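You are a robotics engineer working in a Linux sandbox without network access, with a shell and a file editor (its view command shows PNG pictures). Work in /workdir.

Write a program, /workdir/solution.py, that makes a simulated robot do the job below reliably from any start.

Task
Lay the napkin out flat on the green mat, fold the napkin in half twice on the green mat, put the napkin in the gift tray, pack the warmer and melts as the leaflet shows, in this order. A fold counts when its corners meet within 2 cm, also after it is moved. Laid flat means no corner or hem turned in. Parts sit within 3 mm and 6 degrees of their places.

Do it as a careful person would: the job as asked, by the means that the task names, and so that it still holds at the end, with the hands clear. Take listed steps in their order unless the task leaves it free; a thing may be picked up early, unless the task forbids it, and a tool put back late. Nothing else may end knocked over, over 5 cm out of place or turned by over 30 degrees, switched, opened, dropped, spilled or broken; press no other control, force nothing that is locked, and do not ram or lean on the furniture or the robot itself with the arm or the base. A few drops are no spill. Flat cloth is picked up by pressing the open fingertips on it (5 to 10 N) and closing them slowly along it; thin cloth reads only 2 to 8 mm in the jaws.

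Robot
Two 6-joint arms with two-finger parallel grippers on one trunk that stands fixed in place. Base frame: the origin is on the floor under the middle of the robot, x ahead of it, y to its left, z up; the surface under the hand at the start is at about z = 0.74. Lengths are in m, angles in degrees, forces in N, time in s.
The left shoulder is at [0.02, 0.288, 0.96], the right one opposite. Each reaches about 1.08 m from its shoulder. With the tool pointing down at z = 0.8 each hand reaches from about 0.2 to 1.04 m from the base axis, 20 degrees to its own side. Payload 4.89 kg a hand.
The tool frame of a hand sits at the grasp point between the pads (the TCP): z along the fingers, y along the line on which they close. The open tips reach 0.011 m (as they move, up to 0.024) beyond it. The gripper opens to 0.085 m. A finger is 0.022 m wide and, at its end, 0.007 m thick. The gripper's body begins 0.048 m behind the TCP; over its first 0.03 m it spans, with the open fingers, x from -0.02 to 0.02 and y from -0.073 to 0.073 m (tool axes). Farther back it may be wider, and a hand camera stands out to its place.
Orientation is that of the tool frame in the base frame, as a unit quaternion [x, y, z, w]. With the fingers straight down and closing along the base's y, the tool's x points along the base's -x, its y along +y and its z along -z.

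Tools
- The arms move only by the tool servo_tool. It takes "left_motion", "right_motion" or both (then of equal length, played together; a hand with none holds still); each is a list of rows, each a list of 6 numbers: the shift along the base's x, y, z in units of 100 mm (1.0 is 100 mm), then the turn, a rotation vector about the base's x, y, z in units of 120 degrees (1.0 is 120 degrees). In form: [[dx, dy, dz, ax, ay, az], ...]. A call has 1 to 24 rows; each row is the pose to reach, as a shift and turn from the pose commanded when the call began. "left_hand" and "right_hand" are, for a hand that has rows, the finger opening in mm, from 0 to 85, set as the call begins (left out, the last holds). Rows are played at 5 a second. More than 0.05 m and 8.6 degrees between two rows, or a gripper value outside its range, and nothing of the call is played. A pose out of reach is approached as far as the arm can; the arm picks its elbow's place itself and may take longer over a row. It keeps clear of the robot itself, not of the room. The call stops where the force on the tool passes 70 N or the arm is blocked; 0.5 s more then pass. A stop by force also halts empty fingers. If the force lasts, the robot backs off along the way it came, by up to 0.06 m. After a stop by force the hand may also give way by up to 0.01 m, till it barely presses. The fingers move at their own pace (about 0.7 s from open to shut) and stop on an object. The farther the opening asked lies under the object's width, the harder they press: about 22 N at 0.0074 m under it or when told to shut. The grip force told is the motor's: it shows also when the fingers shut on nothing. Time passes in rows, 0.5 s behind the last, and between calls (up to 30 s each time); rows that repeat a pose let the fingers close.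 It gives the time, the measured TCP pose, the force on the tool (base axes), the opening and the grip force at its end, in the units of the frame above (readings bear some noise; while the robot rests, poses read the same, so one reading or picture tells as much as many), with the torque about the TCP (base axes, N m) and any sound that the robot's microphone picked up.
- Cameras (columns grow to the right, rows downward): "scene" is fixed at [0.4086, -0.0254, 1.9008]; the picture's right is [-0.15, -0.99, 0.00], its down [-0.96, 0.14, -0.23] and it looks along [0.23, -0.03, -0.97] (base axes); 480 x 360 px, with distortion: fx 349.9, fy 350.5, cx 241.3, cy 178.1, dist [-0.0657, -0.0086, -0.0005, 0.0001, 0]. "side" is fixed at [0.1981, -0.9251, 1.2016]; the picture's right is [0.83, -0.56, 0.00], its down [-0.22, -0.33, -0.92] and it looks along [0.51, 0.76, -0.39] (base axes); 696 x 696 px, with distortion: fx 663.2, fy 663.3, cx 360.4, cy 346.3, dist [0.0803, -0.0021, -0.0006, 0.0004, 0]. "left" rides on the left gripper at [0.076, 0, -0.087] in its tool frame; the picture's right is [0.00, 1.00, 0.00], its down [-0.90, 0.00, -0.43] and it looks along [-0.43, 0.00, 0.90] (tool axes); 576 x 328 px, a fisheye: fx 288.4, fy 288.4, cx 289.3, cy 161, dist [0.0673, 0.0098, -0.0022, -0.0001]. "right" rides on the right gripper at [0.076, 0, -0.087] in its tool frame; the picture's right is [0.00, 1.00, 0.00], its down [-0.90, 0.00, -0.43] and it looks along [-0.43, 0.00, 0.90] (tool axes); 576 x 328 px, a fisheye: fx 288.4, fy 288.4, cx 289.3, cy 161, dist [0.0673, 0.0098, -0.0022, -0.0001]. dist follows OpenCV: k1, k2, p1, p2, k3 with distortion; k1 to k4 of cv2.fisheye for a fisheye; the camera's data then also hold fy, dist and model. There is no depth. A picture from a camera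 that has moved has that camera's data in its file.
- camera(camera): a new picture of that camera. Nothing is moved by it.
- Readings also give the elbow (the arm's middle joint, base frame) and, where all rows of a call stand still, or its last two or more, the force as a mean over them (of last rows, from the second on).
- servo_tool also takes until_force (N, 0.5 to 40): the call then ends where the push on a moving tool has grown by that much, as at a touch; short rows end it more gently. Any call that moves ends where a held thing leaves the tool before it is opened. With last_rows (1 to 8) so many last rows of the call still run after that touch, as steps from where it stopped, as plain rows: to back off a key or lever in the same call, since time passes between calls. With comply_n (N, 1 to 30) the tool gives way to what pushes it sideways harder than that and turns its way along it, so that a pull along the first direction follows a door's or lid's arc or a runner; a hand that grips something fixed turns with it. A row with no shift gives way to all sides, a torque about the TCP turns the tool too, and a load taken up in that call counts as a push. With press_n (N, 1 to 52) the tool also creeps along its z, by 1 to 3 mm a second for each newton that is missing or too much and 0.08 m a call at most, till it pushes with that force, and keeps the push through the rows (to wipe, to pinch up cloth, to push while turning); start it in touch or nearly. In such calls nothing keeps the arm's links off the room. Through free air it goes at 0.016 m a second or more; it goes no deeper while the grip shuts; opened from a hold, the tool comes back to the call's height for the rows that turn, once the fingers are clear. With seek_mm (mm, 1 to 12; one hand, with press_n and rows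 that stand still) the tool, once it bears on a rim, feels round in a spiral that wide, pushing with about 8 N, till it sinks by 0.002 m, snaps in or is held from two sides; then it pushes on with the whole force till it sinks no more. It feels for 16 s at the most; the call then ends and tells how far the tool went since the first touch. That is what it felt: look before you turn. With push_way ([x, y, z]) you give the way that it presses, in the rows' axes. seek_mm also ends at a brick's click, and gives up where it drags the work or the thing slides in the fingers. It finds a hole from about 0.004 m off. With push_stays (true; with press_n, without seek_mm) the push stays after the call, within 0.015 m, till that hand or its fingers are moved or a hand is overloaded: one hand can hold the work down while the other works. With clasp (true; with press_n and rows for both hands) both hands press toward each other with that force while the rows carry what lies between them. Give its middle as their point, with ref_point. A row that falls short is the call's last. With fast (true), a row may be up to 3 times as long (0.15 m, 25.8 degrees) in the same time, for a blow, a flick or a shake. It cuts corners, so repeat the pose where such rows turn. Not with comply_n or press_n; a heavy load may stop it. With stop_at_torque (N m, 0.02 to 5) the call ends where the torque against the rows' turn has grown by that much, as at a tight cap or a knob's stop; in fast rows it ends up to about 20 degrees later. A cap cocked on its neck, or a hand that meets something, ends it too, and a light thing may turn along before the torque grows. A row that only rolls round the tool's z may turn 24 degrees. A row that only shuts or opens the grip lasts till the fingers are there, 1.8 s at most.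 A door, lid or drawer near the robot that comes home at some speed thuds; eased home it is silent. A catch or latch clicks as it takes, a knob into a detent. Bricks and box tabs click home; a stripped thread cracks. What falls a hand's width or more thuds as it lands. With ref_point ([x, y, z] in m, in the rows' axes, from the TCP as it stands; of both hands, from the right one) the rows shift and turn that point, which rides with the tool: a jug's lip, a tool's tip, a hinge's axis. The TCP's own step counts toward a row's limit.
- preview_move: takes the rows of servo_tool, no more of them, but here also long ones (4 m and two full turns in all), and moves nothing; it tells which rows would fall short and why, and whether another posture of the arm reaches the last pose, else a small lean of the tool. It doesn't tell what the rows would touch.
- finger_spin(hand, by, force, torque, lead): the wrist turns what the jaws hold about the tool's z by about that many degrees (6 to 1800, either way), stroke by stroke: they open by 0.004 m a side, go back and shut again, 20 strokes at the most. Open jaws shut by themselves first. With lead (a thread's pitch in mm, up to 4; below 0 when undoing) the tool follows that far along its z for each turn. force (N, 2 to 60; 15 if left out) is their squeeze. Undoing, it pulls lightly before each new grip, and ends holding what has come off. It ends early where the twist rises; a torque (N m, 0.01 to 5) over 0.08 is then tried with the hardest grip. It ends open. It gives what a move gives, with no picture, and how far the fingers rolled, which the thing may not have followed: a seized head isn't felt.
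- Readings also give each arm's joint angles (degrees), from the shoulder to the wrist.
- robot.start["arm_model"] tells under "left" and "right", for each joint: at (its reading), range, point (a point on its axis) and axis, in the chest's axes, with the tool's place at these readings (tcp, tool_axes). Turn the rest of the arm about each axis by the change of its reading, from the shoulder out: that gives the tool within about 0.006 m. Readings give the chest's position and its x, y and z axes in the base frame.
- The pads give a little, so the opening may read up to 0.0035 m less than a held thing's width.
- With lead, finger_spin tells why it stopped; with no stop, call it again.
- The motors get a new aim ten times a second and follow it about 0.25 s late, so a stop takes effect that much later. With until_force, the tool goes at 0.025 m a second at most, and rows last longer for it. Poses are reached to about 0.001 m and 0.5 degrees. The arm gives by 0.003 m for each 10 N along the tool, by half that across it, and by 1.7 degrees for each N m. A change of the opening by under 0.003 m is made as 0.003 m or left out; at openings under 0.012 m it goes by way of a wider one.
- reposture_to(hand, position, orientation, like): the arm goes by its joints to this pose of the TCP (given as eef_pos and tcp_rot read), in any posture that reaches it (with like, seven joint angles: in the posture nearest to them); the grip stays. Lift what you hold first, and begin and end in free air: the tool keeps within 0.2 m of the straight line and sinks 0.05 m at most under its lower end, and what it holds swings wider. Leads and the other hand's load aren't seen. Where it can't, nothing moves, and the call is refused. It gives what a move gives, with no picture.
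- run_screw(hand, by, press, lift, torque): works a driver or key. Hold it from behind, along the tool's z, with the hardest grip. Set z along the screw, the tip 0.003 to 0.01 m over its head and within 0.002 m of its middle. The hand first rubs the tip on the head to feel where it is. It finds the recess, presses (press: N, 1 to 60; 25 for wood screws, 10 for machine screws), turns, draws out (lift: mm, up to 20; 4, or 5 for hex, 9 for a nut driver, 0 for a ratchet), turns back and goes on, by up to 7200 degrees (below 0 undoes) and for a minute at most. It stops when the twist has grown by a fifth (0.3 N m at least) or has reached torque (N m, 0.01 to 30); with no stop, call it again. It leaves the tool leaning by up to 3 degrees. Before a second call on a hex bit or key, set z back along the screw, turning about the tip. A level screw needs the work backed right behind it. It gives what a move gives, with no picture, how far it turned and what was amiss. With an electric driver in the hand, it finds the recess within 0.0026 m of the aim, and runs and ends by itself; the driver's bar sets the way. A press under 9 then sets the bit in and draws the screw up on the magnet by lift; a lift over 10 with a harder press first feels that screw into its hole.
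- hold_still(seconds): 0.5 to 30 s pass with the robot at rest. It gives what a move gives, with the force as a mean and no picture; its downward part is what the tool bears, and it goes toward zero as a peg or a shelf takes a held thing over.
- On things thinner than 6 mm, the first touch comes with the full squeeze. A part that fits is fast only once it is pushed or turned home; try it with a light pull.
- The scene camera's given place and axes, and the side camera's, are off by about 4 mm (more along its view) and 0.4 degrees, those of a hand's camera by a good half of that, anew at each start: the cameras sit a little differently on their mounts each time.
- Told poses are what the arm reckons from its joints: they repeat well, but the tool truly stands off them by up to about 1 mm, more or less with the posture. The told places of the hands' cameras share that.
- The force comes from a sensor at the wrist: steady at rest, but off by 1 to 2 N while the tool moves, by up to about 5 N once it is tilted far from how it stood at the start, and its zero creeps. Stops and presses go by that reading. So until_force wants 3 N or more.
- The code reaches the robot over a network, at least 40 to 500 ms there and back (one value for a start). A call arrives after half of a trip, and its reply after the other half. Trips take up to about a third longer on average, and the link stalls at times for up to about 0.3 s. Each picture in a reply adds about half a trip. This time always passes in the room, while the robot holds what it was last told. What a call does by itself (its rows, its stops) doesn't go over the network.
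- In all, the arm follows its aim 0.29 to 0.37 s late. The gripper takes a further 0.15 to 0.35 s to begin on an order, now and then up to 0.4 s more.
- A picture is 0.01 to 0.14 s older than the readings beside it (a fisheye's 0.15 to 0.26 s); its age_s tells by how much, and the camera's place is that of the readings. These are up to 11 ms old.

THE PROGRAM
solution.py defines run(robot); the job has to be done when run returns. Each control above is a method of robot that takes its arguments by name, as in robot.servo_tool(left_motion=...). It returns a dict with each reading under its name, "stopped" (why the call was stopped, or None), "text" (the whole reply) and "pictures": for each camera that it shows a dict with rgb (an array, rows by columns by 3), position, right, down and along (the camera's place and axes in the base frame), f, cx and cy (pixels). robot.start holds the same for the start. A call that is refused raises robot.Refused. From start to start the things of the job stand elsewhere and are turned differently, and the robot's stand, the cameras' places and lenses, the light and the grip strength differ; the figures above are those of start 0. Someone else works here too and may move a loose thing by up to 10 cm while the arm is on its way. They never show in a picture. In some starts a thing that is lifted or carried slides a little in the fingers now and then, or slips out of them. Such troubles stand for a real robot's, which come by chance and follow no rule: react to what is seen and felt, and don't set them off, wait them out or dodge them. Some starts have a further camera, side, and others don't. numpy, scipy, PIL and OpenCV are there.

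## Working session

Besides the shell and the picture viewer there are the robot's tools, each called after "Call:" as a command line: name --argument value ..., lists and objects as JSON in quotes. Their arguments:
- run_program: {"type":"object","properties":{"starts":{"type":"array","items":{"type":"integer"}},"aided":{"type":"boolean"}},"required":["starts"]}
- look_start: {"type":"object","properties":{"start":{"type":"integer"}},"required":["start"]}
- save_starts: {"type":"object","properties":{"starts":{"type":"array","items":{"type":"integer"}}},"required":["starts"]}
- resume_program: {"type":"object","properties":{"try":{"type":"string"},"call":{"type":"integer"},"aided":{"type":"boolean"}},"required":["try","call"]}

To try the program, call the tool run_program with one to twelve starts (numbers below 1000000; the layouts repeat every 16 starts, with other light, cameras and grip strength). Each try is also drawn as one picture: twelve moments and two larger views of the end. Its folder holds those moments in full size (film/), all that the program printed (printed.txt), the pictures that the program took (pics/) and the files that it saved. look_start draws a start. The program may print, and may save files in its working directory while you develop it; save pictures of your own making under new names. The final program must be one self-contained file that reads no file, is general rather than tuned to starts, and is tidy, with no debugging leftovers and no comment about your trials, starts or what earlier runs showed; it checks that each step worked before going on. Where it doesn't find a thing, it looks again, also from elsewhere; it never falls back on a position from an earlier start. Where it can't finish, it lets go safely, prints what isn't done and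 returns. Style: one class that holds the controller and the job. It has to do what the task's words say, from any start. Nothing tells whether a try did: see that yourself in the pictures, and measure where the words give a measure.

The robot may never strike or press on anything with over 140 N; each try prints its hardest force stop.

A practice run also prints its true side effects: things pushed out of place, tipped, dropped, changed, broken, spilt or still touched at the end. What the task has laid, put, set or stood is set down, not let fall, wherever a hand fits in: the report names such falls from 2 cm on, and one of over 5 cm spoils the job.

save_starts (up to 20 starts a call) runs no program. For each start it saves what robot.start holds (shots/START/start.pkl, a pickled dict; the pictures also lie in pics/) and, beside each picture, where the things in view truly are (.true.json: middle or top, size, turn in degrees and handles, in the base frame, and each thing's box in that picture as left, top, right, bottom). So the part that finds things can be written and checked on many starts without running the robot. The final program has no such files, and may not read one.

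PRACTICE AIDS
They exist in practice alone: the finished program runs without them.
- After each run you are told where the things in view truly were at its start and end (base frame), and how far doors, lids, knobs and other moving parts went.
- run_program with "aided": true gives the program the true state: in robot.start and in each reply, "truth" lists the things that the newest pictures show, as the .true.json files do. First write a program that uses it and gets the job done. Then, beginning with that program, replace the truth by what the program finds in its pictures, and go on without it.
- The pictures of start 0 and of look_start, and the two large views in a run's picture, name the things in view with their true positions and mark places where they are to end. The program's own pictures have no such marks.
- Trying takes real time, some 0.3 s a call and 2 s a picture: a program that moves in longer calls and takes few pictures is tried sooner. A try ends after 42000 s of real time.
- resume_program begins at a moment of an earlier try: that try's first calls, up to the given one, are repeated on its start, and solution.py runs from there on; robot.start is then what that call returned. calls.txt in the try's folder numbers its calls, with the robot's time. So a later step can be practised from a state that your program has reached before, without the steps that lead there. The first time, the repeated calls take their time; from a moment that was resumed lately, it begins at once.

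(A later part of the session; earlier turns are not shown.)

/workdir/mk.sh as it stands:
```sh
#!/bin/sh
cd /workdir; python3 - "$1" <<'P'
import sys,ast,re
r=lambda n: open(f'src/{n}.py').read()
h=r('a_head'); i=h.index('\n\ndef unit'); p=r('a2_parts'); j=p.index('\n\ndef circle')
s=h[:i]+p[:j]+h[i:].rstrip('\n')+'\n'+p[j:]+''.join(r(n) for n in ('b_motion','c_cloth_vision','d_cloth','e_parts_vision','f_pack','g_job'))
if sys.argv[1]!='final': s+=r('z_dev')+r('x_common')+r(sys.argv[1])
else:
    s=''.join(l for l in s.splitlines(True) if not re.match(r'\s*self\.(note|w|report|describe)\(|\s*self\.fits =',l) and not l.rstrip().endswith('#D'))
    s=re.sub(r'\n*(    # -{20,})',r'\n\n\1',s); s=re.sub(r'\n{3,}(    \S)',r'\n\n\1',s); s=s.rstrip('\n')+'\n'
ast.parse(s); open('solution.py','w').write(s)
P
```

```bash
cd /workdir; cat src/a_head.py src/c_cloth_vision.py; sed -n 284,300p src/d_cloth.py
```

```text
"""Spread, fold and pack a napkin, then pack a melt warmer and its wax melts into a gift tray."""
from collections import namedtuple
from functools import partial

import cv2
import numpy as np
from scipy import ndimage, optimize
from scipy.spatial.transform import Rotation

HANDS = ("left", "right")
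TABLE = 0.74
SHOULDER_Z = 0.96
ARM_AXIS = {"left": np.array([0.06, 0.42]), "right": np.array([0.06, -0.42])}
WRIST_TURN = 173.0     # how far a hand turns either way from the plane of its arm
ARM_ROOM = 0.245       # how near a hand may come to the axis of its arm
TIP = 0.023            # how far nearly shut fingertips reach beyond the TCP
MAT = 0.44
NAPKIN = 0.335
INSET = 0.027          # how far from its tip a corner is pinched
PATIENCE = 2000.0      # the clock time up to which a fold that is not neat is done again
NAPKIN_TIME = 2600.0   # the clock time after which the napkin is given up
CELL = 0.0015          # metres per pixel in top views of the mat
FINE = 0.0005          # the same in close views of the folded napkin
HEM_HELD = 0.028       # how far short of the far hem the fingers land in the second fold
FOLD_HELD = 0.062      # how much of the last fold is in the jaws on the way to the tray


def unit(degrees):
    return np.array([np.cos(np.radians(degrees)), np.sin(np.radians(degrees))])


def heading(v):
    return float(np.degrees(np.arctan2(v[1], v[0])))


def wrap(degrees, period=360.0):
    return (degrees + period / 2) % period - period / 2


def norm(v):
    return np.linalg.norm(v, axis=-1)


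def disc(radius):
    size = 2 * int(round(radius)) + 1
    return cv2.getStructuringElement(cv2.MORPH_ELLIPSE, (size, size))


def project(pic, points):
    """Pixels at which a picture shows points of the base frame."""
    d = np.asarray(points, float) - pic["position"]
    x, y, z = d @ pic["right"], d @ pic["down"], d @ pic["along"]
    k = pic.get("dist", np.zeros(5))
    if pic.get("model") == "fisheye":
        r = np.maximum(np.hypot(x, y), 1e-9)
        t = np.arctan2(r, z)
        s = t * np.polyval([k[3], k[2], k[1], k[0], 1.0], t * t) / r
        u, v = x * s, y * s
    else:
        a, b = x / np.maximum(z, 1e-3), y / np.maximum(z, 1e-3)
        r2 = np.minimum(a * a + b * b, 1.5)
        s = np.polyval([k[4], k[1], k[0], 1.0], r2)
        u = a * s + 2 * k[2] * a * b + k[3] * (r2 + 2 * a * a)
        v = b * s + k[2] * (r2 + 2 * b * b) + 2 * k[3] * a * b
    return np.stack([u * pic["f"] + pic["cx"], v * pic.get("fy", pic["f"]) + pic["cy"]], -1)


def grid(centre, half_x, half_y, cell):
    """The x and y of every pixel of a top view; rows run along x, columns along y."""
    xs = centre[0] + np.arange(-round(half_x / cell), round(half_x / cell) + 1) * cell
    ys = centre[1] + np.arange(-round(half_y / cell), round(half_y / cell) + 1) * cell
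    return np.stack(np.meshgrid(xs, ys, indexing="ij"), -1)


def top_view(pic, xy, z):
    """The picture's colours on the level z, and which of them the camera really sees."""
    uv = project(pic, np.concatenate([xy, np.full(xy.shape[:-1] + (1,), z)], -1)).astype(np.float32)
    seen = cv2.remap(pic["free"], uv[..., 0], uv[..., 1], cv2.INTER_LINEAR) == 255
    rgb = cv2.remap(np.ascontiguousarray(pic["rgb"]), uv[..., 0], uv[..., 1], cv2.INTER_LINEAR)
    return rgb.astype(np.float32), seen


def tints(rgb):
    """Red over green and green over blue, as logarithms: they hardly change with shade."""
    logs = np.log(rgb + 8.0)
    return logs[..., 0] - logs[..., 1], logs[..., 1] - logs[..., 2]


def terracotta(rgb):
    """Which pixels have the napkin's colour, also where the red is overexposed."""
    red, yellow = tints(rgb)
    return (red > np.interp(rgb[..., 0], [235, 252], [0.4, 0.3])) & (red > 0.75 * yellow)


def largest(mask, weight=None):
    labels, count = ndimage.label(mask)
    if not count:
        return np.zeros(mask.shape, bool)
    sizes = ndimage.sum(mask if weight is None else weight, labels, np.arange(1, count + 1))
    return labels == 1 + np.argmax(sizes)


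    # ------------------------------------------------------------------ seeing the mat and the napkin

    @staticmethod
    def spot_mat(pics):
        """The middle of the green square, from pictures that may each show only part of it."""
        cell = 0.004
        xy = grid((0.7, 0.1), 0.55, 0.7, cell)
        votes = np.zeros(xy.shape[:2], np.float32)
        for pic in pics:
            rgb, seen = top_view(pic, xy, TABLE)
            red, yellow = tints(cv2.GaussianBlur(rgb, (0, 0), 1.0))
            green = seen & (red < -0.1) & (yellow > 0.22)
            votes += cv2.morphologyEx(green.astype(np.uint8), cv2.MORPH_OPEN, disc(2))
        side = int(round(MAT / cell)) | 1
        inside = cv2.boxFilter(np.minimum(votes, 1.0), -1, (side, side), borderType=cv2.BORDER_CONSTANT)
        if inside.max() < 0.3:
            return None
        return xy[inside > inside.max() - 0.002].mean(0)

    @staticmethod
    def napkin_mask(pic, xy, z):
        """Where the level z shows the napkin's terracotta, with the stripes between."""
        rgb, seen = top_view(pic, xy, z)
        rgb = cv2.GaussianBlur(rgb, (0, 0), 0.8)
        strong = seen & terracotta(rgb) & (rgb[..., 0] > 45)
        return cv2.morphologyEx(strong.astype(np.uint8), cv2.MORPH_CLOSE, disc(5)) > 0

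    def see_cloth(self, pic):
        """The napkin as seen from above: its mask, its area and its outline."""
        xy = grid(self.mat + (0.07, 0.08), 0.30, 0.31, CELL)
        rgb, seen = top_view(pic, xy, TABLE + 0.003)
        rgb = cv2.GaussianBlur(rgb, (0, 0), 0.8)
        red = tints(rgb)[0]
        on_mat = seen & (np.abs(xy - self.mat).max(-1) < MAT / 2 - 0.009)
        green = on_mat & (red < -0.08)
        if green.sum() < 500:
            return None
        mat_red, mat_light = np.median(red[green]), np.median(rgb[..., 1][green])
        strong = seen & (terracotta(rgb) | on_mat & (red > 0.22)) & (rgb[..., 0] > 0.3 * mat_light)
        pale = on_mat & (red > 0.2 * mat_red) & ((rgb[..., 0] > 0.95 * mat_light) | (red > 0.25))
        strong = cv2.morphologyEx(strong.astype(np.uint8), cv2.MORPH_CLOSE, disc(5)) > 0
        mask = cv2.morphologyEx((strong | pale).astype(np.uint8), cv2.MORPH_OPEN, disc(1)) > 0
        labels, count = ndimage.label(mask)
        sizes = ndimage.sum(strong & on_mat, labels, np.arange(count + 1)) * CELL ** 2
        mask = ndimage.binary_fill_holes(mask & (sizes > 0.0003)[labels])
        rim = mask & ~ndimage.binary_erosion(mask) & ndimage.binary_erosion(seen, iterations=3)
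        if rim.sum() < 20:
            return None
        return {"xy": xy, "rgb": rgb, "mask": mask, "area": mask.sum() * CELL ** 2, "outline": xy[rim]}

    @staticmethod
    def inward_at(cloth, point, radius=0.045):
        """The way from a point of the outline into the napkin, and how much of a disc there it fills."""
        near = cloth["xy"][cloth["mask"]] - point
        near = near[norm(near) < radius]
        if not len(near):
            return 0.0, 0.0
        return heading(near.mean(0)), len(near) * CELL ** 2 / (np.pi * radius ** 2)

    @staticmethod
    def edges_round(outline, tip, inward, nearest, farthest):
        """The angle between the two edges at some distance from a tip, and the point where they would meet."""
        ring = outline[(norm(outline - tip) > nearest) & (norm(outline - tip) < farthest)]
        across = (ring - tip) @ unit(inward + 90)
        edges = []
        for points in (ring[across > 0], ring[across <= 0]):
            if len(points) < 8:
                return 0.0, tip
            middle = points.mean(0)
            way = np.linalg.svd(points - middle, full_matrices=False)[2][0]
            edges.append((middle, way * np.sign(way @ (middle - tip))))
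        (first, one), (second, other) = edges
        angle = abs(wrap(heading(one) - heading(other)))
        if not 30 < angle < 150:
            return angle, tip
        return angle, first + one * np.linalg.solve(np.column_stack([one, -other]), second - first)[0]

    def corner_near(self, cloth, place, inward, within):
        """The tip of the outline near a place, and how far it is from being a plain square corner."""
        outline = cloth["outline"]
        near = outline[norm(outline - place) < within]
        if len(near) < 8:
            return None
        tip = near[np.argmin(near @ unit(inward))]
        angle = self.edges_round(outline, tip, inward, 0.008, 0.04)[0]
        wide, apex = self.edges_round(outline, tip, inward, 0.04, 0.11)
        cut = (tip - apex) @ unit(inward)
        flaw = max((angle - 90) / 24, (90 - angle) / 42, abs(wide - 90) / 16, cut / 0.011, norm(tip - apex) / 0.018)
        return {"tip": tip, "inward": inward, "flaw": flaw}

    @staticmethod
    def square_corner(cloth, tip, ways):
        """Where two edges meet that run along ways from about a tip; the tip itself if they are not seen."""
        for within in (0.025, 0.012):
            local = (cloth["outline"] - tip) @ ways.T
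            edges = [local[(np.abs(local[:, 1 - k] - 0.026) < 0.016) & (np.abs(local[:, k]) < within), k] for k in (0, 1)]
            if min(map(len, edges)) < 8:
                break
            tip = tip + [np.median(edge) for edge in edges] @ ways
        return tip

    def corners(self, cloth):
        """The four corners of a napkin that lies roughly square, counterclockwise from the near left one."""
        turn = wrap(cv2.minAreaRect(cloth["outline"].astype(np.float32) * 1000)[2], 90)
        return [self.corner_near(cloth, self.mat, inward, 1.0) for inward in turn - 45 + 90 * np.arange(4)]

    def measure(self, cloth):
        """The lengths of the four sides, and how far the outline strays from them."""
        tips = np.array([corner["tip"] for corner in self.corners(cloth)])
        sides = np.roll(tips, -1, 0) - tips
        inside = np.min([(cloth["outline"] - tip) @ unit(heading(side) + 90) for tip, side in zip(tips, sides)], 0)
        return norm(sides), np.abs(inside).max()

    def unflatness(self, cloth):
        """How far the napkin is from lying flat on the mat, ready to be folded. Up to 1 is good, as with misfold.

        A shear that would leave the outer layer short in both folds counts too: a quarter turn reverses it.
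        """
        corners, (sides, stray) = self.corners(cloth), self.measure(cloth)
        tips = np.array([corner["tip"] for corner in corners])
        if np.abs(tips - self.mat).max() > MAT / 2:
            return np.inf
        shear = norm(tips[2] - tips[0]) - norm(tips[3] - tips[1])
        self.w("shear", round(shear * 1000))
        return max(max(corner["flaw"] for corner in corners) / 1.35, (NAPKIN - sides.min()) / 0.019, stray / 0.012,
                   (1 - cloth["area"] / NAPKIN ** 2) / 0.09, shear / 0.02)

    def misfold(self, cloth, times):
        """How far the outline is from that of a napkin folded so many times, its open corners to the left."""
        corners, (sides, stray) = self.corners(cloth), self.measure(cloth)
        if times == 2:
            return max(np.abs(sides - 0.163).max() / 0.015, stray / 0.014)
        return max(np.abs(sides - [0.165, 0.338, 0.165, 0.333]).max() / 0.011, stray / 0.011,
                   corners[0]["flaw"] / 0.9, corners[3]["flaw"] / 0.9)

    @staticmethod
    def folded_masks(rgb, seen):
        """In a fine top view of the folded napkin: its dyed part, and all that it covers."""
        rgb = cv2.GaussianBlur(rgb, (0, 0), 1.6)
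        red, yellow = tints(rgb)
        dyed = seen & (red > np.interp(rgb[..., 0], [235, 252], [0.5, 0.38])) & (red > 0.75 * yellow)
        solid = cv2.morphologyEx(cv2.morphologyEx(np.uint8(dyed), cv2.MORPH_CLOSE, disc(18)), cv2.MORPH_OPEN, disc(8))
        dyed &= ndimage.binary_dilation(largest(solid), iterations=4)
        if dyed.sum() * FINE ** 2 < 0.009:
            return None
        stripes = (seen & (red > 0.0) & (red < 0.35) & (yellow < np.median(yellow[dyed]) - 0.21)
                   & (rgb[..., 0] > 0.8 * np.median(rgb[..., 0][dyed])) & (cv2.dilate(np.uint8(dyed), disc(18)) > 0))
        mask = cv2.morphologyEx(cv2.morphologyEx(np.uint8(dyed | stripes), cv2.MORPH_CLOSE, disc(8)), cv2.MORPH_OPEN, disc(4))
        return dyed, cv2.fillConvexPoly(np.zeros_like(mask), cv2.convexHull(cv2.findNonZero(mask)), 1) > 0

    @staticmethod
    def hem_lines(light, mask):
        """The long lines at which a picture steps sharply from dark to light down its rows, as lists of pixels."""
        rise = ndimage.gaussian_filter(light, (1.0, 2.5), order=(1, 0))
        rise -= np.maximum(ndimage.gaussian_filter1d(rise, 5, axis=0), 0)
        fall = ndimage.maximum_filter1d(-rise, 21, axis=0, origin=8)
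        least = np.clip(0.9 * fall, 3.2 * np.median(np.abs(rise[mask])), 0.035)
        lines = ndimage.label((rise > least) & mask, np.ones((3, 3)))[0]
        return [np.argwhere(lines == k) for k, (_, along) in enumerate(ndimage.find_objects(lines), 1)
                if (along.stop - along.start) * FINE >= 0.012]

    def open_corner(self, pic, centre, z, inward):
        """Where the layers of the twice folded napkin end: the corner of them all, and that of the top layer.

        inward is the way into the napkin from there. Going inward, the hem of a higher layer shows as a step
        from dark to light. None if the napkin is not there, or if a flap of it is turned back.
        """
        xy = centre + grid((0.0, 0.0), 0.14, 0.14, FINE) @ np.array([unit(inward - 45), unit(inward + 45)])
        rgb, seen = top_view(pic, xy, z)
        masks = self.folded_masks(rgb, seen)
        if masks is None:
            return None
        (dyed, mask), light = masks, np.log(rgb[..., 0] + rgb[..., 1] + 10)
        pixels = np.argwhere(mask)
        outer = pixels[norm(pixels - pixels[np.argmin(pixels.sum(1))]) * FINE < 0.025].min(0)
        plain, top, flap = ndimage.binary_erosion(dyed, iterations=6), outer.copy(), 0
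        for axis, lines in enumerate((self.hem_lines(light, mask), self.hem_lines(light.T, mask.T))):
            for line in lines:
                depth, along = ((line - (outer[axis], top[0] if axis else outer[1])) * FINE).T
                near = (depth < 0.06) & (along >= 0) & (along < 0.028)
                if near.sum() >= 15:
                    top[axis] = max(top[axis], np.median(line[near & (along < along[near].min() + 0.005), 0]))
                flap += (plain[line[:, axis], line[:, 1 - axis]] & (depth > 0.05) & (np.hypot(depth, along) < 0.135)).sum()
        self.note(f"stagger {(top - outer) * FINE * 1000} flap {flap} extent {np.ptp(pixels, axis=0) * FINE * 1000}")
        return None if flap > 150 else (xy[tuple(outer)], xy[tuple(top)])
    @staticmethod
    def hem_targets(corners, first):
        """Which hand takes which end of the hem that runs from the corner `first` to the next one."""
        one, other = corners[first]["tip"], corners[(first + 1) % 4]["tip"]
        way = heading(other - one) + 90
        ends = [(one, way - 45), (other, way + 45)]
        return dict(zip(HANDS, ends[::-1] if first in (1, 2) else ends))

    def spread(self, cloth):
        """One step toward a flat napkin: lay it again by its best hem, or open it up from a tip."""
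        corners, (sides, _) = self.corners(cloth), self.measure(cloth)

        def doubt(first):
            targets = self.hem_targets(corners, first).items()
            return (min(corners[first]["flaw"], 2) + min(corners[(first + 1) % 4]["flaw"], 2)
                    + abs(sides[first] - NAPKIN) / 0.03 + (3.0, 0.0, 1.0, 1.5)[first] + 0.7 * self.hems_tried.count(first)
                    + sum(self.awkward(hand, point + 0.03 * unit(inward), inward) for hand, (point, inward) in targets))
```

```bash
cd /workdir; ./mk.sh run36; mkdir -p old/src_056; cp src/[a-gxz]_*.py src/a2_parts.py old/src_056/
```

```text
(no output)
```

Call:
run_program --starts '[113,114,115,116,117,118,119,120,121,122,123,124]' --aided true

```text
start 113: the program ran to its end; ended at 630 s after 408 calls; force stops 0; side effects: none; picture: runs/056_start113/film.png
truly, at the start (base frame, m): napkin middle [0.806, 0.08, 0.762], its own corners [[0.712, 0.128, 0.741], [0.775, 0.023, 0.741], [0.767, 0.044, 0.778], [0.95, 0.137, 0.741]], 23% lying open; green mat top [0.798, 0.148, 0.74], turned -90.0 degrees; gift tray top [0.685, -0.207, 0.758], turned -90.0 degrees; beeswax tealight middle [0.638, -0.377, 0.764], turned -90.0 degrees; melt warmer middle [0.819, -0.397, 0.781], turned -90.0 degrees; warmer dish middle [0.833, -0.477, 0.762], turned -19.0 degrees; pink wax melt middle [0.881, -0.359, 0.762], turned -55.0 degrees; green wax melt middle [0.729, -0.372, 0.762], turned -90.0 degrees; orange wax melt middle [0.659, -0.512, 0.762], turned -90.0 degrees; purple wax melt middle [0.691, -0.423, 0.762], turned -19.0 degrees; red wax melt middle [0.569, -0.381, 0.762], turned 104.0 degrees; gift tray middle [0.732, -0.207, 0.765], turned -90.0 degrees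; gift board middle [0.736, -0.322, 0.746], turned -90.0 degrees
truly, at the end (base frame, m): napkin middle [0.684, -0.217, 0.763], its own corners [[0.613, -0.138, 0.759], [0.607, -0.145, 0.759], [0.611, -0.126, 0.765], [0.606, -0.14, 0.772]], 23% lying open; green mat top [0.798, 0.148, 0.74], turned -90.0 degrees; gift tray top [0.685, -0.207, 0.758], turned -90.0 degrees; beeswax tealight middle [0.837, -0.151, 0.77], turned -90.0 degrees; melt warmer middle [0.837, -0.151, 0.794], turned -90.0 degrees; warmer dish middle [0.837, -0.15, 0.826], turned -18.0 degrees; pink wax melt middle [0.812, -0.226, 0.775], turned 21.0 degrees; green wax melt middle [0.811, -0.279, 0.775], turned -90.0 degrees; orange wax melt middle [0.862, -0.227, 0.775], turned -80.0 degrees; purple wax melt middle [0.863, -0.279, 0.775], turned -19.0 degrees; red wax melt middle [0.837, -0.149, 0.836], turned 104.0 degrees; gift board middle [0.736, -0.322, 0.746], turned -90.0 degrees; gift tray middle [0.732, -0.207, 0.765], turned -90.0 degrees; gift leaflet middle [1.047, -0.301, 0.873], turned -86.0 degrees
The gift tray is packed.

start 114: the program ran to its end; ended at 660 s after 417 calls; force stops 0; side effects: none; picture: runs/056_start114/film.png
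truly, at the start (base frame, m): napkin middle [0.761, 0.14, 0.761], its own corners [[0.679, 0.17, 0.745], [0.72, 0.074, 0.741], [0.725, 0.111, 0.758], [0.794, 0.216, 0.764]], 20% lying open; green mat top [0.748, 0.148, 0.74], turned -90.0 degrees; gift tray top [0.635, -0.207, 0.758], turned -90.0 degrees; beeswax tealight middle [0.589, -0.36, 0.764], turned 40.0 degrees; melt warmer middle [0.769, -0.397, 0.781], turned -90.0 degrees; warmer dish middle [0.769, -0.497, 0.762], turned -90.0 degrees; pink wax melt middle [0.615, -0.508, 0.762], turned -89.0 degrees; green wax melt middle [0.832, -0.412, 0.762], turned 6.0 degrees; orange wax melt middle [0.605, -0.455, 0.762], turned 112.0 degrees; purple wax melt middle [0.646, -0.381, 0.762], turned -4.0 degrees; red wax melt middle [0.568, -0.589, 0.755], turned -4.0 degrees; gift board middle [0.686, -0.322, 0.746], turned -90.0 degrees; gift tray middle [0.682, -0.207, 0.765], turned -90.0 degrees
truly, at the end (base frame, m): napkin middle [0.629, -0.211, 0.763], its own corners [[0.546, -0.138, 0.763], [0.549, -0.14, 0.772], [0.553, -0.143, 0.773], [0.552, -0.129, 0.759]], 24% lying open; green mat top [0.748, 0.148, 0.74], turned -90.0 degrees; gift tray top [0.635, -0.207, 0.758], turned -90.0 degrees; beeswax tealight middle [0.786, -0.152, 0.77], turned 110.0 degrees; melt warmer middle [0.787, -0.151, 0.794], turned -91.0 degrees; warmer dish middle [0.787, -0.15, 0.826], turned -90.0 degrees; pink wax melt middle [0.761, -0.227, 0.775], turned -64.0 degrees; green wax melt middle [0.761, -0.279, 0.775], turned 6.0 degrees; orange wax melt middle [0.813, -0.227, 0.775], turned 112.0 degrees; purple wax melt middle [0.812, -0.278, 0.775], turned -4.0 degrees; red wax melt middle [0.785, -0.15, 0.836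], turned -45.0 degrees; gift board middle [0.686, -0.322, 0.746], turned -90.0 degrees; gift tray middle [0.682, -0.207, 0.765], turned -90.0 degrees
The gift tray is packed.

start 115: the program ran to its end; ended at 890 s after 578 calls; force stops 0; side effects: none; picture: runs/056_start115/film.png
truly, at the start (base frame, m): napkin middle [0.622, 0.118, 0.765], its own corners [[0.561, 0.192, 0.753], [0.587, 0.094, 0.741], [0.559, 0.118, 0.771], [0.707, 0.107, 0.779]], 17% lying open; green mat top [0.648, 0.098, 0.74], turned -90.0 degrees; gift tray top [0.535, -0.257, 0.758], turned -90.0 degrees; beeswax tealight middle [0.502, -0.446, 0.764], turned -140.0 degrees; melt warmer middle [0.709, -0.466, 0.781], turned 17.0 degrees; warmer dish middle [0.624, -0.527, 0.762], turned -170.0 degrees; pink wax melt middle [0.557, -0.549, 0.762], turned -90.0 degrees; green wax melt middle [0.639, -0.448, 0.762], turned -47.0 degrees; orange wax melt middle [0.536, -0.502, 0.762], turned 97.0 degrees; purple wax melt middle [0.575, -0.406, 0.762], turned 141.0 degrees; red wax melt middle [0.449, -0.53, 0.762], turned -136.0 degrees; gift tray middle [0.582, -0.257, 0.765], turned -90.0 degrees; gift board middle [0.586, -0.372, 0.746], turned -90.0 degrees; gift leaflet middle [0.937, -0.356, 0.873], turned -78.0 degrees
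truly, at the end (base frame, m): napkin middle [0.533, -0.272, 0.764], its own corners [[0.46, -0.183, 0.767], [0.457, -0.189, 0.775], [0.468, -0.186, 0.759], [0.461, -0.197, 0.759]], 24% lying open; green mat top [0.648, 0.098, 0.74], turned -90.0 degrees; gift tray top [0.533, -0.259, 0.758], turned -90.0 degrees; beeswax tealight middle [0.685, -0.204, 0.77], turned -140.0 degrees; melt warmer middle [0.684, -0.202, 0.794], turned 78.0 degrees; warmer dish middle [0.684, -0.201, 0.826], turned -170.0 degrees; pink wax melt middle [0.659, -0.279, 0.775], turned -65.0 degrees; green wax melt middle [0.659, -0.331, 0.775], turned -47.0 degrees; orange wax melt middle [0.711, -0.279, 0.775], turned 137.0 degrees; purple wax melt middle [0.712, -0.33, 0.775], turned -147.0 degrees; red wax melt middle [0.684, -0.201, 0.836], turned -136.0 degrees; gift board middle [0.586, -0.372, 0.746], turned -90.0 degrees; gift tray middle [0.58, -0.259, 0.765], turned -90.0 degrees
The gift tray is packed.

start 116: the program ran to its end; ended at 704 s after 447 calls; force stops 0; side effects: none; picture: runs/056_start116/film.png
truly, at the start (base frame, m): napkin middle [0.788, 0.305, 0.762], its own corners [[0.717, 0.354, 0.748], [0.738, 0.261, 0.741], [0.724, 0.298, 0.748], [0.841, 0.342, 0.781]], 18% lying open; green mat top [0.748, 0.298, 0.74], turned -90.0 degrees; gift tray top [0.635, -0.057, 0.758], turned -90.0 degrees; beeswax tealight middle [0.588, -0.227, 0.764], turned -90.0 degrees; melt warmer middle [0.811, -0.226, 0.781], turned -159.0 degrees; warmer dish middle [0.769, -0.347, 0.762], turned -90.0 degrees; pink wax melt middle [0.679, -0.362, 0.762], turned -90.0 degrees; green wax melt middle [0.737, -0.232, 0.762], turned 13.0 degrees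; orange wax melt middle [0.651, -0.298, 0.762], turned 160.0 degrees; purple wax melt middle [0.702, -0.305, 0.762], turned -172.0 degrees; red wax melt middle [0.532, -0.409, 0.762], turned 41.0 degrees; gift board middle [0.686, -0.172, 0.746], turned -90.0 degrees; gift tray middle [0.682, -0.057, 0.765], turned -90.0 degrees
truly, at the end (base frame, m): napkin middle [0.64, -0.06, 0.763], its own corners [[0.564, 0.019, 0.771], [0.573, 0.028, 0.76], [0.565, 0.024, 0.762], [0.568, 0.022, 0.759]], 24% lying open; green mat top [0.748, 0.298, 0.74], turned -90.0 degrees; gift tray top [0.635, -0.055, 0.758], turned -89.0 degrees; beeswax tealight middle [0.787, 0.002, 0.77], turned -28.0 degrees; melt warmer middle [0.787, 0.003, 0.794], turned -159.0 degrees; warmer dish middle [0.787, 0.004, 0.826], turned -89.0 degrees; pink wax melt middle [0.763, -0.073, 0.775], turned -60.0 degrees; green wax melt middle [0.762, -0.125, 0.775], turned 12.0 degrees; orange wax melt middle [0.813, -0.074, 0.775], turned 176.0 degrees; purple wax melt middle [0.814, -0.125, 0.775], turned 168.0 degrees; red wax melt middle [0.788, 0.004, 0.836], turned 42.0 degrees; gift board middle [0.686, -0.172, 0.746], turned -90.0 degrees; gift tray middle [0.683, -0.055, 0.765], turned -89.0 degrees
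The gift tray is packed.

start 117: the program ran to its end; ended at 1701 s after 810 calls; force stops 0; side effects: gift napkin is still touched; picture: runs/056_start117/film.png
truly, at the start (base frame, m): napkin middle [0.742, 0.257, 0.763], its own corners [[0.656, 0.305, 0.742], [0.71, 0.211, 0.741], [0.683, 0.242, 0.76], [0.885, 0.238, 0.741]], 21% lying open; green mat top [0.798, 0.248, 0.74], turned -90.0 degrees; gift tray top [0.685, -0.107, 0.758], turned -90.0 degrees; beeswax tealight middle [0.638, -0.277, 0.764], turned -90.0 degrees; melt warmer middle [0.804, -0.285, 0.781], turned 76.0 degrees; warmer dish middle [0.87, -0.397, 0.762], turned -110.0 degrees; pink wax melt middle [0.728, -0.265, 0.762], turned -11.0 degrees; green wax melt middle [0.657, -0.376, 0.762], turned -68.0 degrees; orange wax melt middle [0.888, -0.315, 0.762], turned -149.0 degrees; purple wax melt middle [0.716, -0.315, 0.762], turned -23.0 degrees; red wax melt middle [0.624, -0.474, 0.756], turned 122.0 degrees; gift board middle [0.736, -0.222, 0.746], turned -90.0 degrees; gift tray middle [0.732, -0.107, 0.765], turned -90.0 degrees
truly, at the end (base frame, m): napkin middle [0.925, 0.318, 0.748], its own corners [[0.998, 0.27, 0.743], [0.982, 0.306, 0.751], [0.786, 0.218, 0.748], [0.826, 0.218, 0.741]], 34% lying open; green mat top [0.798, 0.248, 0.74], turned -90.0 degrees; gift tray top [0.685, -0.107, 0.758], turned -90.0 degrees; beeswax tealight middle [0.638, -0.277, 0.764], turned -90.0 degrees; melt warmer middle [0.804, -0.285, 0.781], turned 76.0 degrees; warmer dish middle [0.87, -0.397, 0.762], turned -110.0 degrees; pink wax melt middle [0.728, -0.265, 0.762], turned -11.0 degrees; green wax melt middle [0.657, -0.376, 0.762],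 turned -68.0 degrees; orange wax melt middle [0.888, -0.315, 0.762], turned -149.0 degrees; purple wax melt middle [0.716, -0.315, 0.762], turned -23.0 degrees; red wax melt middle [0.624, -0.474, 0.756], turned 122.0 degrees; gift board middle [0.736, -0.222, 0.746], turned -90.0 degrees; gift tray middle [0.732, -0.107, 0.765], turned -90.0 degrees
cap

start 118: the program ran to its end; ended at 738 s after 453 calls; force stops 0; side effects: none; picture: runs/056_start118/film.png
truly, at the start (base frame, m): napkin middle [0.755, 0.252, 0.764], its own corners [[0.656, 0.276, 0.741], [0.73, 0.193, 0.741], [0.729, 0.228, 0.793], [0.885, 0.302, 0.742]], 22% lying open; green mat top [0.748, 0.298, 0.74], turned -90.0 degrees; gift tray top [0.635, -0.057, 0.758], turned -90.0 degrees; beeswax tealight middle [0.588, -0.227, 0.764], turned -90.0 degrees; melt warmer middle [0.787, -0.236, 0.781], turned 34.0 degrees; warmer dish middle [0.8, -0.36, 0.762], turned -44.0 degrees; pink wax melt middle [0.679, -0.362, 0.762], turned -90.0 degrees; green wax melt middle [0.679, -0.222, 0.762], turned -90.0 degrees; orange wax melt middle [0.605, -0.279, 0.762], turned 71.0 degrees; purple wax melt middle [0.679, -0.292, 0.762], turned -90.0 degrees; red wax melt middle [0.654, -0.439, 0.755], turned 4.0 degrees; gift tray middle [0.682, -0.057, 0.765], turned -90.0 degrees; gift board middle [0.686, -0.172, 0.746], turned -90.0 degrees
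truly, at the end (base frame, m): napkin middle [0.633, -0.058, 0.763], its own corners [[0.552, 0.024, 0.761], [0.557, 0.021, 0.759], [0.562, 0.017, 0.777], [0.564, 0.024, 0.76]], 24% lying open; green mat top [0.748, 0.298, 0.74], turned -90.0 degrees; gift tray top [0.635, -0.057, 0.758], turned -90.0 degrees; beeswax tealight middle [0.786, -0.002, 0.77], turned -70.0 degrees; melt warmer middle [0.787, -0.001, 0.794], turned 34.0 degrees; warmer dish middle [0.787, 0.0, 0.826], turned -44.0 degrees; pink wax melt middle [0.761, -0.076, 0.775], turned -65.0 degrees; green wax melt middle [0.761, -0.129, 0.775], turned -10.0 degrees; orange wax melt middle [0.813, -0.077, 0.775], turned 86.0 degrees; purple wax melt middle [0.812, -0.129, 0.775], turned -90.0 degrees; red wax melt middle [0.787, 0.0, 0.836], turned 49.0 degrees; gift board middle [0.686, -0.172, 0.746], turned -90.0 degrees; gift tray middle [0.682, -0.057, 0.765], turned -90.0 degrees
The gift tray is packed.

start 119: the program ran to its end; ended at 908 s after 495 calls; force stops 0; side effects: none; picture: runs/056_start119/film.png
truly, at the start (base frame, m): napkin middle [0.651, 0.195, 0.762], its own corners [[0.554, 0.209, 0.753], [0.63, 0.126, 0.741], [0.599, 0.166, 0.77], [0.681, 0.287, 0.742]], 19% lying open; green mat top [0.698, 0.148, 0.74], turned -90.0 degrees; gift tray top [0.585, -0.207, 0.758], turned -90.0 degrees; beeswax tealight middle [0.539, -0.363, 0.764], turned -86.0 degrees; melt warmer middle [0.755, -0.407, 0.781], turned -123.0 degrees; warmer dish middle [0.719, -0.497, 0.762], turned -90.0 degrees; pink wax melt middle [0.655, -0.426, 0.762], turned -83.0 degrees; green wax melt middle [0.598, -0.374, 0.762], turned 23.0 degrees; orange wax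 melt middle [0.559, -0.512, 0.762], turned -90.0 degrees; purple wax melt middle [0.592, -0.44, 0.762], turned -55.0 degrees; red wax melt middle [0.482, -0.431, 0.762], turned 47.0 degrees; gift tray middle [0.632, -0.207, 0.765], turned -90.0 degrees; gift board middle [0.636, -0.322, 0.746], turned -90.0 degrees
truly, at the end (base frame, m): napkin middle [0.585, -0.217, 0.763], its own corners [[0.516, -0.138, 0.778], [0.512, -0.138, 0.778], [0.511, -0.132, 0.759], [0.514, -0.151, 0.764]], 24% lying open; green mat top [0.698, 0.148, 0.74], turned -90.0 degrees; gift tray top [0.585, -0.207, 0.758], turned -90.0 degrees; beeswax tealight middle [0.736, -0.151, 0.77], turned -25.0 degrees; melt warmer middle [0.737, -0.151, 0.794], turned -122.0 degrees; warmer dish middle [0.737, -0.15, 0.826], turned -95.0 degrees; pink wax melt middle [0.711, -0.226, 0.775], turned -58.0 degrees; green wax melt middle [0.712, -0.278, 0.775], turned 24.0 degrees; orange wax melt middle [0.762, -0.226, 0.775], turned -80.0 degrees; purple wax melt middle [0.762, -0.278, 0.775], turned -55.0 degrees; red wax melt middle [0.736, -0.149, 0.836], turned 47.0 degrees; gift board middle [0.636, -0.322, 0.746], turned -90.0 degrees; gift tray middle [0.632, -0.207, 0.765], turned -90.0 degrees; gift leaflet middle [0.928, -0.345, 0.873], turned -91.0 degrees
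The gift tray is packed.

start 120: the program ran to its end; ended at 862 s after 476 calls; force stops 0; side effects: none; picture: runs/056_start120/film.png
truly, at the start (base frame, m): napkin middle [0.666, 0.095, 0.764], its own corners [[0.575, 0.089, 0.742], [0.624, -0.002, 0.741], [0.619, 0.026, 0.744], [0.714, 0.221, 0.754]], 21% lying open; green mat top [0.648, 0.148, 0.74], turned -90.0 degrees; gift tray top [0.535, -0.207, 0.758], turned -90.0 degrees; beeswax tealight middle [0.489, -0.377, 0.764], turned -90.0 degrees; melt warmer middle [0.691, -0.377, 0.781], turned -73.0 degrees; warmer dish middle [0.72, -0.478, 0.762], turned 21.0 degrees; pink wax melt middle [0.574, -0.464, 0.762], turned 95.0 degrees; green wax melt middle [0.602, -0.396, 0.762], turned -163.0 degrees; orange wax melt middle [0.509, -0.512, 0.762], turned -90.0 degrees; purple wax melt middle [0.521, -0.449, 0.762], turned 180.0 degrees; red wax melt middle [0.423, -0.405, 0.762], turned 90.0 degrees; gift board middle [0.586, -0.322, 0.746], turned -90.0 degrees; gift tray middle [0.582, -0.207, 0.765], turned -90.0 degrees; gift leaflet middle [0.929, -0.261, 0.873], turned -107.0 degrees; blue t-shirt middle [0.777, -0.697, 0.775], its own corners (two of the hem, then the upper outer ends) [[0.697, -0.692, 0.742], [0.772, -0.674, 0.741], [0.794, -0.795, 0.741], [0.716, -0.624, 0.743]], the middle of its top edge [0.869, -0.749, 0.742], 17% lying open
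truly, at the end (base frame, m): napkin middle [0.535, -0.22, 0.762], its own corners [[0.464, -0.135, 0.771], [0.466, -0.136, 0.77], [0.455, -0.146, 0.769], [0.465, -0.132, 0.759]], 24% lying open; green mat top [0.648, 0.148, 0.74], turned -90.0 degrees; gift tray top [0.535, -0.207, 0.758], turned -90.0 degrees; beeswax tealight middle [0.691, -0.137, 0.774], turned 40.0 degrees; melt warmer middle [0.691, -0.377, 0.781], turned -73.0 degrees; warmer dish middle [0.72, -0.478, 0.762], turned 21.0 degrees; pink wax melt middle [0.574, -0.464, 0.762], turned 95.0 degrees; green wax melt middle [0.602, -0.396, 0.762], turned -163.0 degrees; orange wax melt middle [0.509, -0.512, 0.762], turned -90.0 degrees; purple wax melt middle [0.521, -0.449, 0.762], turned 180.0 degrees; red wax melt middle [0.423, -0.405, 0.762], turned 90.0 degrees; gift board middle [0.586, -0.322, 0.746], turned -90.0 degrees; gift tray middle [0.582, -0.207, 0.765], turned -90.0 degrees
Not done: the tealight, the warmer, the dish, the red melt, the purple melt, the orange melt, the green melt, the pink melt

start 121: the program ran to its end; ended at 657 s after 436 calls; force stops 0; side effects: none; picture: runs/056_start121/film.png
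truly, at the start (base frame, m): napkin middle [0.748, 0.209, 0.764], its own corners [[0.652, 0.206, 0.741], [0.734, 0.134, 0.741], [0.696, 0.156, 0.769], [0.799, 0.336, 0.741]], 19% lying open; green mat top [0.798, 0.248, 0.74], turned -90.0 degrees; gift tray top [0.685, -0.107, 0.758], turned -90.0 degrees; beeswax tealight middle [0.638, -0.277, 0.764], turned -90.0 degrees; melt warmer middle [0.846, -0.275, 0.781], turned -178.0 degrees; warmer dish middle [0.794, -0.404, 0.762], turned 107.0 degrees; pink wax melt middle [0.723, -0.251, 0.762], turned 107.0 degrees; green wax melt middle [0.884, -0.372, 0.762], turned 4.0 degrees; orange wax melt middle [0.764, -0.299, 0.762], turned -89.0 degrees; purple wax melt middle [0.678, -0.355, 0.762], turned -94.0 degrees; red wax melt middle [0.589, -0.447, 0.762], turned 141.0 degrees; gift board middle [0.736, -0.222, 0.746], turned -90.0 degrees; gift tray middle [0.732, -0.107, 0.765], turned -90.0 degrees
truly, at the end (base frame, m): napkin middle [0.679, -0.126, 0.765], its own corners [[0.601, -0.049, 0.77], [0.596, -0.063, 0.759], [0.596, -0.062, 0.763], [0.606, -0.05, 0.768]], 21% lying open; green mat top [0.798, 0.248, 0.74], turned -90.0 degrees; gift tray top [0.685, -0.107, 0.758], turned -90.0 degrees; beeswax tealight middle [0.837, -0.052, 0.77], turned -90.0 degrees; melt warmer middle [0.837, -0.05, 0.794], turned -168.0 degrees; warmer dish middle [0.836, -0.05, 0.826], turned 108.0 degrees; pink wax melt middle [0.812, -0.127, 0.775], turned -147.0 degrees; green wax melt middle [0.811, -0.179, 0.775], turned 4.0 degrees; orange wax melt middle [0.863, -0.127, 0.775], turned -79.0 degrees; purple wax melt middle [0.863, -0.18, 0.775], turned -97.0 degrees; red wax melt middle [0.837, -0.049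, 0.836], turned 142.0 degrees; gift board middle [0.736, -0.222, 0.746], turned -90.0 degrees; gift tray middle [0.732, -0.107, 0.765], turned -90.0 degrees
The gift tray is packed.

start 122: the program ran to its end; ended at 1479 s after 840 calls; force stops 0; side effects: none; picture: runs/056_start122/film.png
truly, at the start (base frame, m): napkin middle [0.718, 0.178, 0.764], its own corners [[0.618, 0.175, 0.749], [0.705, 0.099, 0.741], [0.67, 0.14, 0.78], [0.78, 0.305, 0.749]], 20% lying open; green mat top [0.748, 0.148, 0.74], turned -90.0 degrees; gift tray top [0.635, -0.207, 0.758], turned -90.0 degrees; beeswax tealight middle [0.623, -0.403, 0.764], turned -13.0 degrees; melt warmer middle [0.813, -0.376, 0.781], turned -101.0 degrees; warmer dish middle [0.769, -0.497, 0.762], turned -90.0 degrees; pink wax melt middle [0.693, -0.463, 0.762], turned 22.0 degrees; green wax melt middle [0.709, -0.41, 0.762], turned 2.0 degrees; orange wax melt middle [0.609, -0.512, 0.762], turned -90.0 degrees; purple wax melt middle [0.838, -0.478, 0.762], turned 45.0 degrees; red wax melt middle [0.539, -0.519, 0.762], turned 88.0 degrees; gift board middle [0.686, -0.322, 0.746], turned -90.0 degrees; gift tray middle [0.682, -0.207, 0.765], turned -90.0 degrees
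truly, at the end (base frame, m): napkin middle [0.634, -0.229, 0.764], its own corners [[0.561, -0.149, 0.772], [0.554, -0.168, 0.759], [0.559, -0.154, 0.759], [0.559, -0.149, 0.774]], 24% lying open; green mat top [0.748, 0.148, 0.74], turned -90.0 degrees; gift tray top [0.635, -0.207, 0.758], turned -90.0 degrees; beeswax tealight middle [0.786, -0.152, 0.77], turned -13.0 degrees; melt warmer middle [0.787, -0.151, 0.794], turned -101.0 degrees; warmer dish middle [0.786, -0.15, 0.826], turned -90.0 degrees; pink wax melt middle [0.762, -0.227, 0.775], turned 48.0 degrees; green wax melt middle [0.761, -0.279, 0.775], turned 12.0 degrees; orange wax melt middle [0.813, -0.227, 0.775], turned -80.0 degrees; purple wax melt middle [0.812, -0.279, 0.775], turned 36.0 degrees; red wax melt middle [0.787, -0.149, 0.836], turned 88.0 degrees; gift board middle [0.686, -0.322, 0.746], turned -90.0 degrees; gift tray middle [0.682, -0.207, 0.765], turned -90.0 degrees
The gift tray is packed.

start 123: the program ran to its end; ended at 1067 s after 636 calls; force stops 0; side effects: none; picture: runs/056_start123/film.png
truly, at the start (base frame, m): napkin middle [0.716, 0.134, 0.76], its own corners [[0.609, 0.141, 0.744], [0.667, 0.072, 0.741], [0.692, 0.065, 0.757], [0.815, 0.228, 0.757]], 25% lying open; green mat top [0.748, 0.148, 0.74], turned -90.0 degrees; gift tray top [0.635, -0.207, 0.758], turned -90.0 degrees; beeswax tealight middle [0.635, -0.355, 0.764], turned -84.0 degrees; melt warmer middle [0.769, -0.397, 0.781], turned -90.0 degrees; warmer dish middle [0.75, -0.494, 0.762], turned 36.0 degrees; pink wax melt middle [0.679, -0.512, 0.762], turned -90.0 degrees; green wax melt middle [0.834, -0.436, 0.762], turned -124.0 degrees;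 orange wax melt middle [0.598, -0.448, 0.762], turned -60.0 degrees; purple wax melt middle [0.676, -0.42, 0.762], turned 25.0 degrees; red wax melt middle [0.53, -0.396, 0.762], turned -110.0 degrees; gift tray middle [0.682, -0.207, 0.765], turned -90.0 degrees; gift board middle [0.686, -0.322, 0.746], turned -90.0 degrees
truly, at the end (base frame, m): napkin middle [0.639, -0.198, 0.762], its own corners [[0.565, -0.118, 0.773], [0.573, -0.11, 0.759], [0.575, -0.105, 0.765], [0.566, -0.117, 0.759]], 25% lying open; green mat top [0.748, 0.148, 0.74], turned -90.0 degrees; gift tray top [0.635, -0.207, 0.758], turned -90.0 degrees; beeswax tealight middle [0.787, -0.151, 0.77], turned -5.0 degrees; melt warmer middle [0.787, -0.151, 0.794], turned -89.0 degrees; warmer dish middle [0.786, -0.15, 0.826], turned 35.0 degrees; pink wax melt middle [0.762, -0.226, 0.775], turned -65.0 degrees; green wax melt middle [0.762, -0.278, 0.775], turned -125.0 degrees; orange wax melt middle [0.813, -0.227, 0.775], turned -50.0 degrees; purple wax melt middle [0.813, -0.278, 0.775], turned 25.0 degrees; red wax melt middle [0.785, -0.149, 0.836], turned -112.0 degrees; gift board middle [0.686, -0.322, 0.746], turned -90.0 degrees; gift tray middle [0.682, -0.207, 0.765], turned -90.0 degrees
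The gift tray is packed.

start 124: the program ran to its end; ended at 1661 s after 818 calls; force stops 0; side effects: gift napkin is still touched; picture: runs/056_start124/film.png
truly, at the start (base frame, m): napkin middle [0.615, 0.292, 0.763], its own corners [[0.543, 0.35, 0.743], [0.581, 0.238, 0.741], [0.591, 0.274, 0.801], [0.759, 0.303, 0.741]], 23% lying open; green mat top [0.598, 0.248, 0.74], turned -90.0 degrees; gift tray top [0.485, -0.107, 0.758], turned -90.0 degrees; beeswax tealight middle [0.69, -0.369, 0.764], turned 170.0 degrees; melt warmer middle [0.619, -0.297, 0.781], turned -90.0 degrees; warmer dish middle [0.619, -0.397, 0.762], turned -90.0 degrees; pink wax melt middle [0.468, -0.327, 0.762], turned 128.0 degrees; green wax melt middle [0.448, -0.381, 0.762], turned -81.0 degrees; orange wax melt middle [0.531, -0.4, 0.762], turned -59.0 degrees; purple wax melt middle [0.523, -0.324, 0.762], turned 85.0 degrees; red wax melt middle [0.398, -0.4, 0.762], turned -180.0 degrees; gift board middle [0.536, -0.222, 0.746], turned -90.0 degrees; gift tray middle [0.532, -0.107, 0.765], turned -90.0 degrees; gift leaflet middle [0.88, -0.136, 0.873], turned -99.0 degrees
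truly, at the end (base frame, m): napkin middle [0.622, 0.296, 0.746], its own corners [[0.408, 0.24, 0.749], [0.553, 0.246, 0.741], [0.838, 0.376, 0.753], [0.557, 0.348, 0.753]], 38% lying open; green mat top [0.598, 0.248, 0.74], turned -90.0 degrees; gift tray top [0.485, -0.107, 0.758], turned -90.0 degrees; beeswax tealight middle [0.69, -0.369, 0.764], turned 170.0 degrees; melt warmer middle [0.619, -0.297, 0.781], turned -90.0 degrees; warmer dish middle [0.619, -0.397, 0.762], turned -90.0 degrees; pink wax melt middle [0.468, -0.327, 0.762], turned 128.0 degrees; green wax melt middle [0.448, -0.381, 0.762], turned -81.0 degrees; orange wax melt middle [0.531, -0.4, 0.762], turned -59.0 degrees; purple wax melt middle [0.523, -0.324, 0.762], turned 85.0 degrees; red wax melt middle [0.398, -0.4, 0.762], turned -180.0 degrees; gift tray middle [0.532, -0.107, 0.765], turned -90.0 degrees
cap
```

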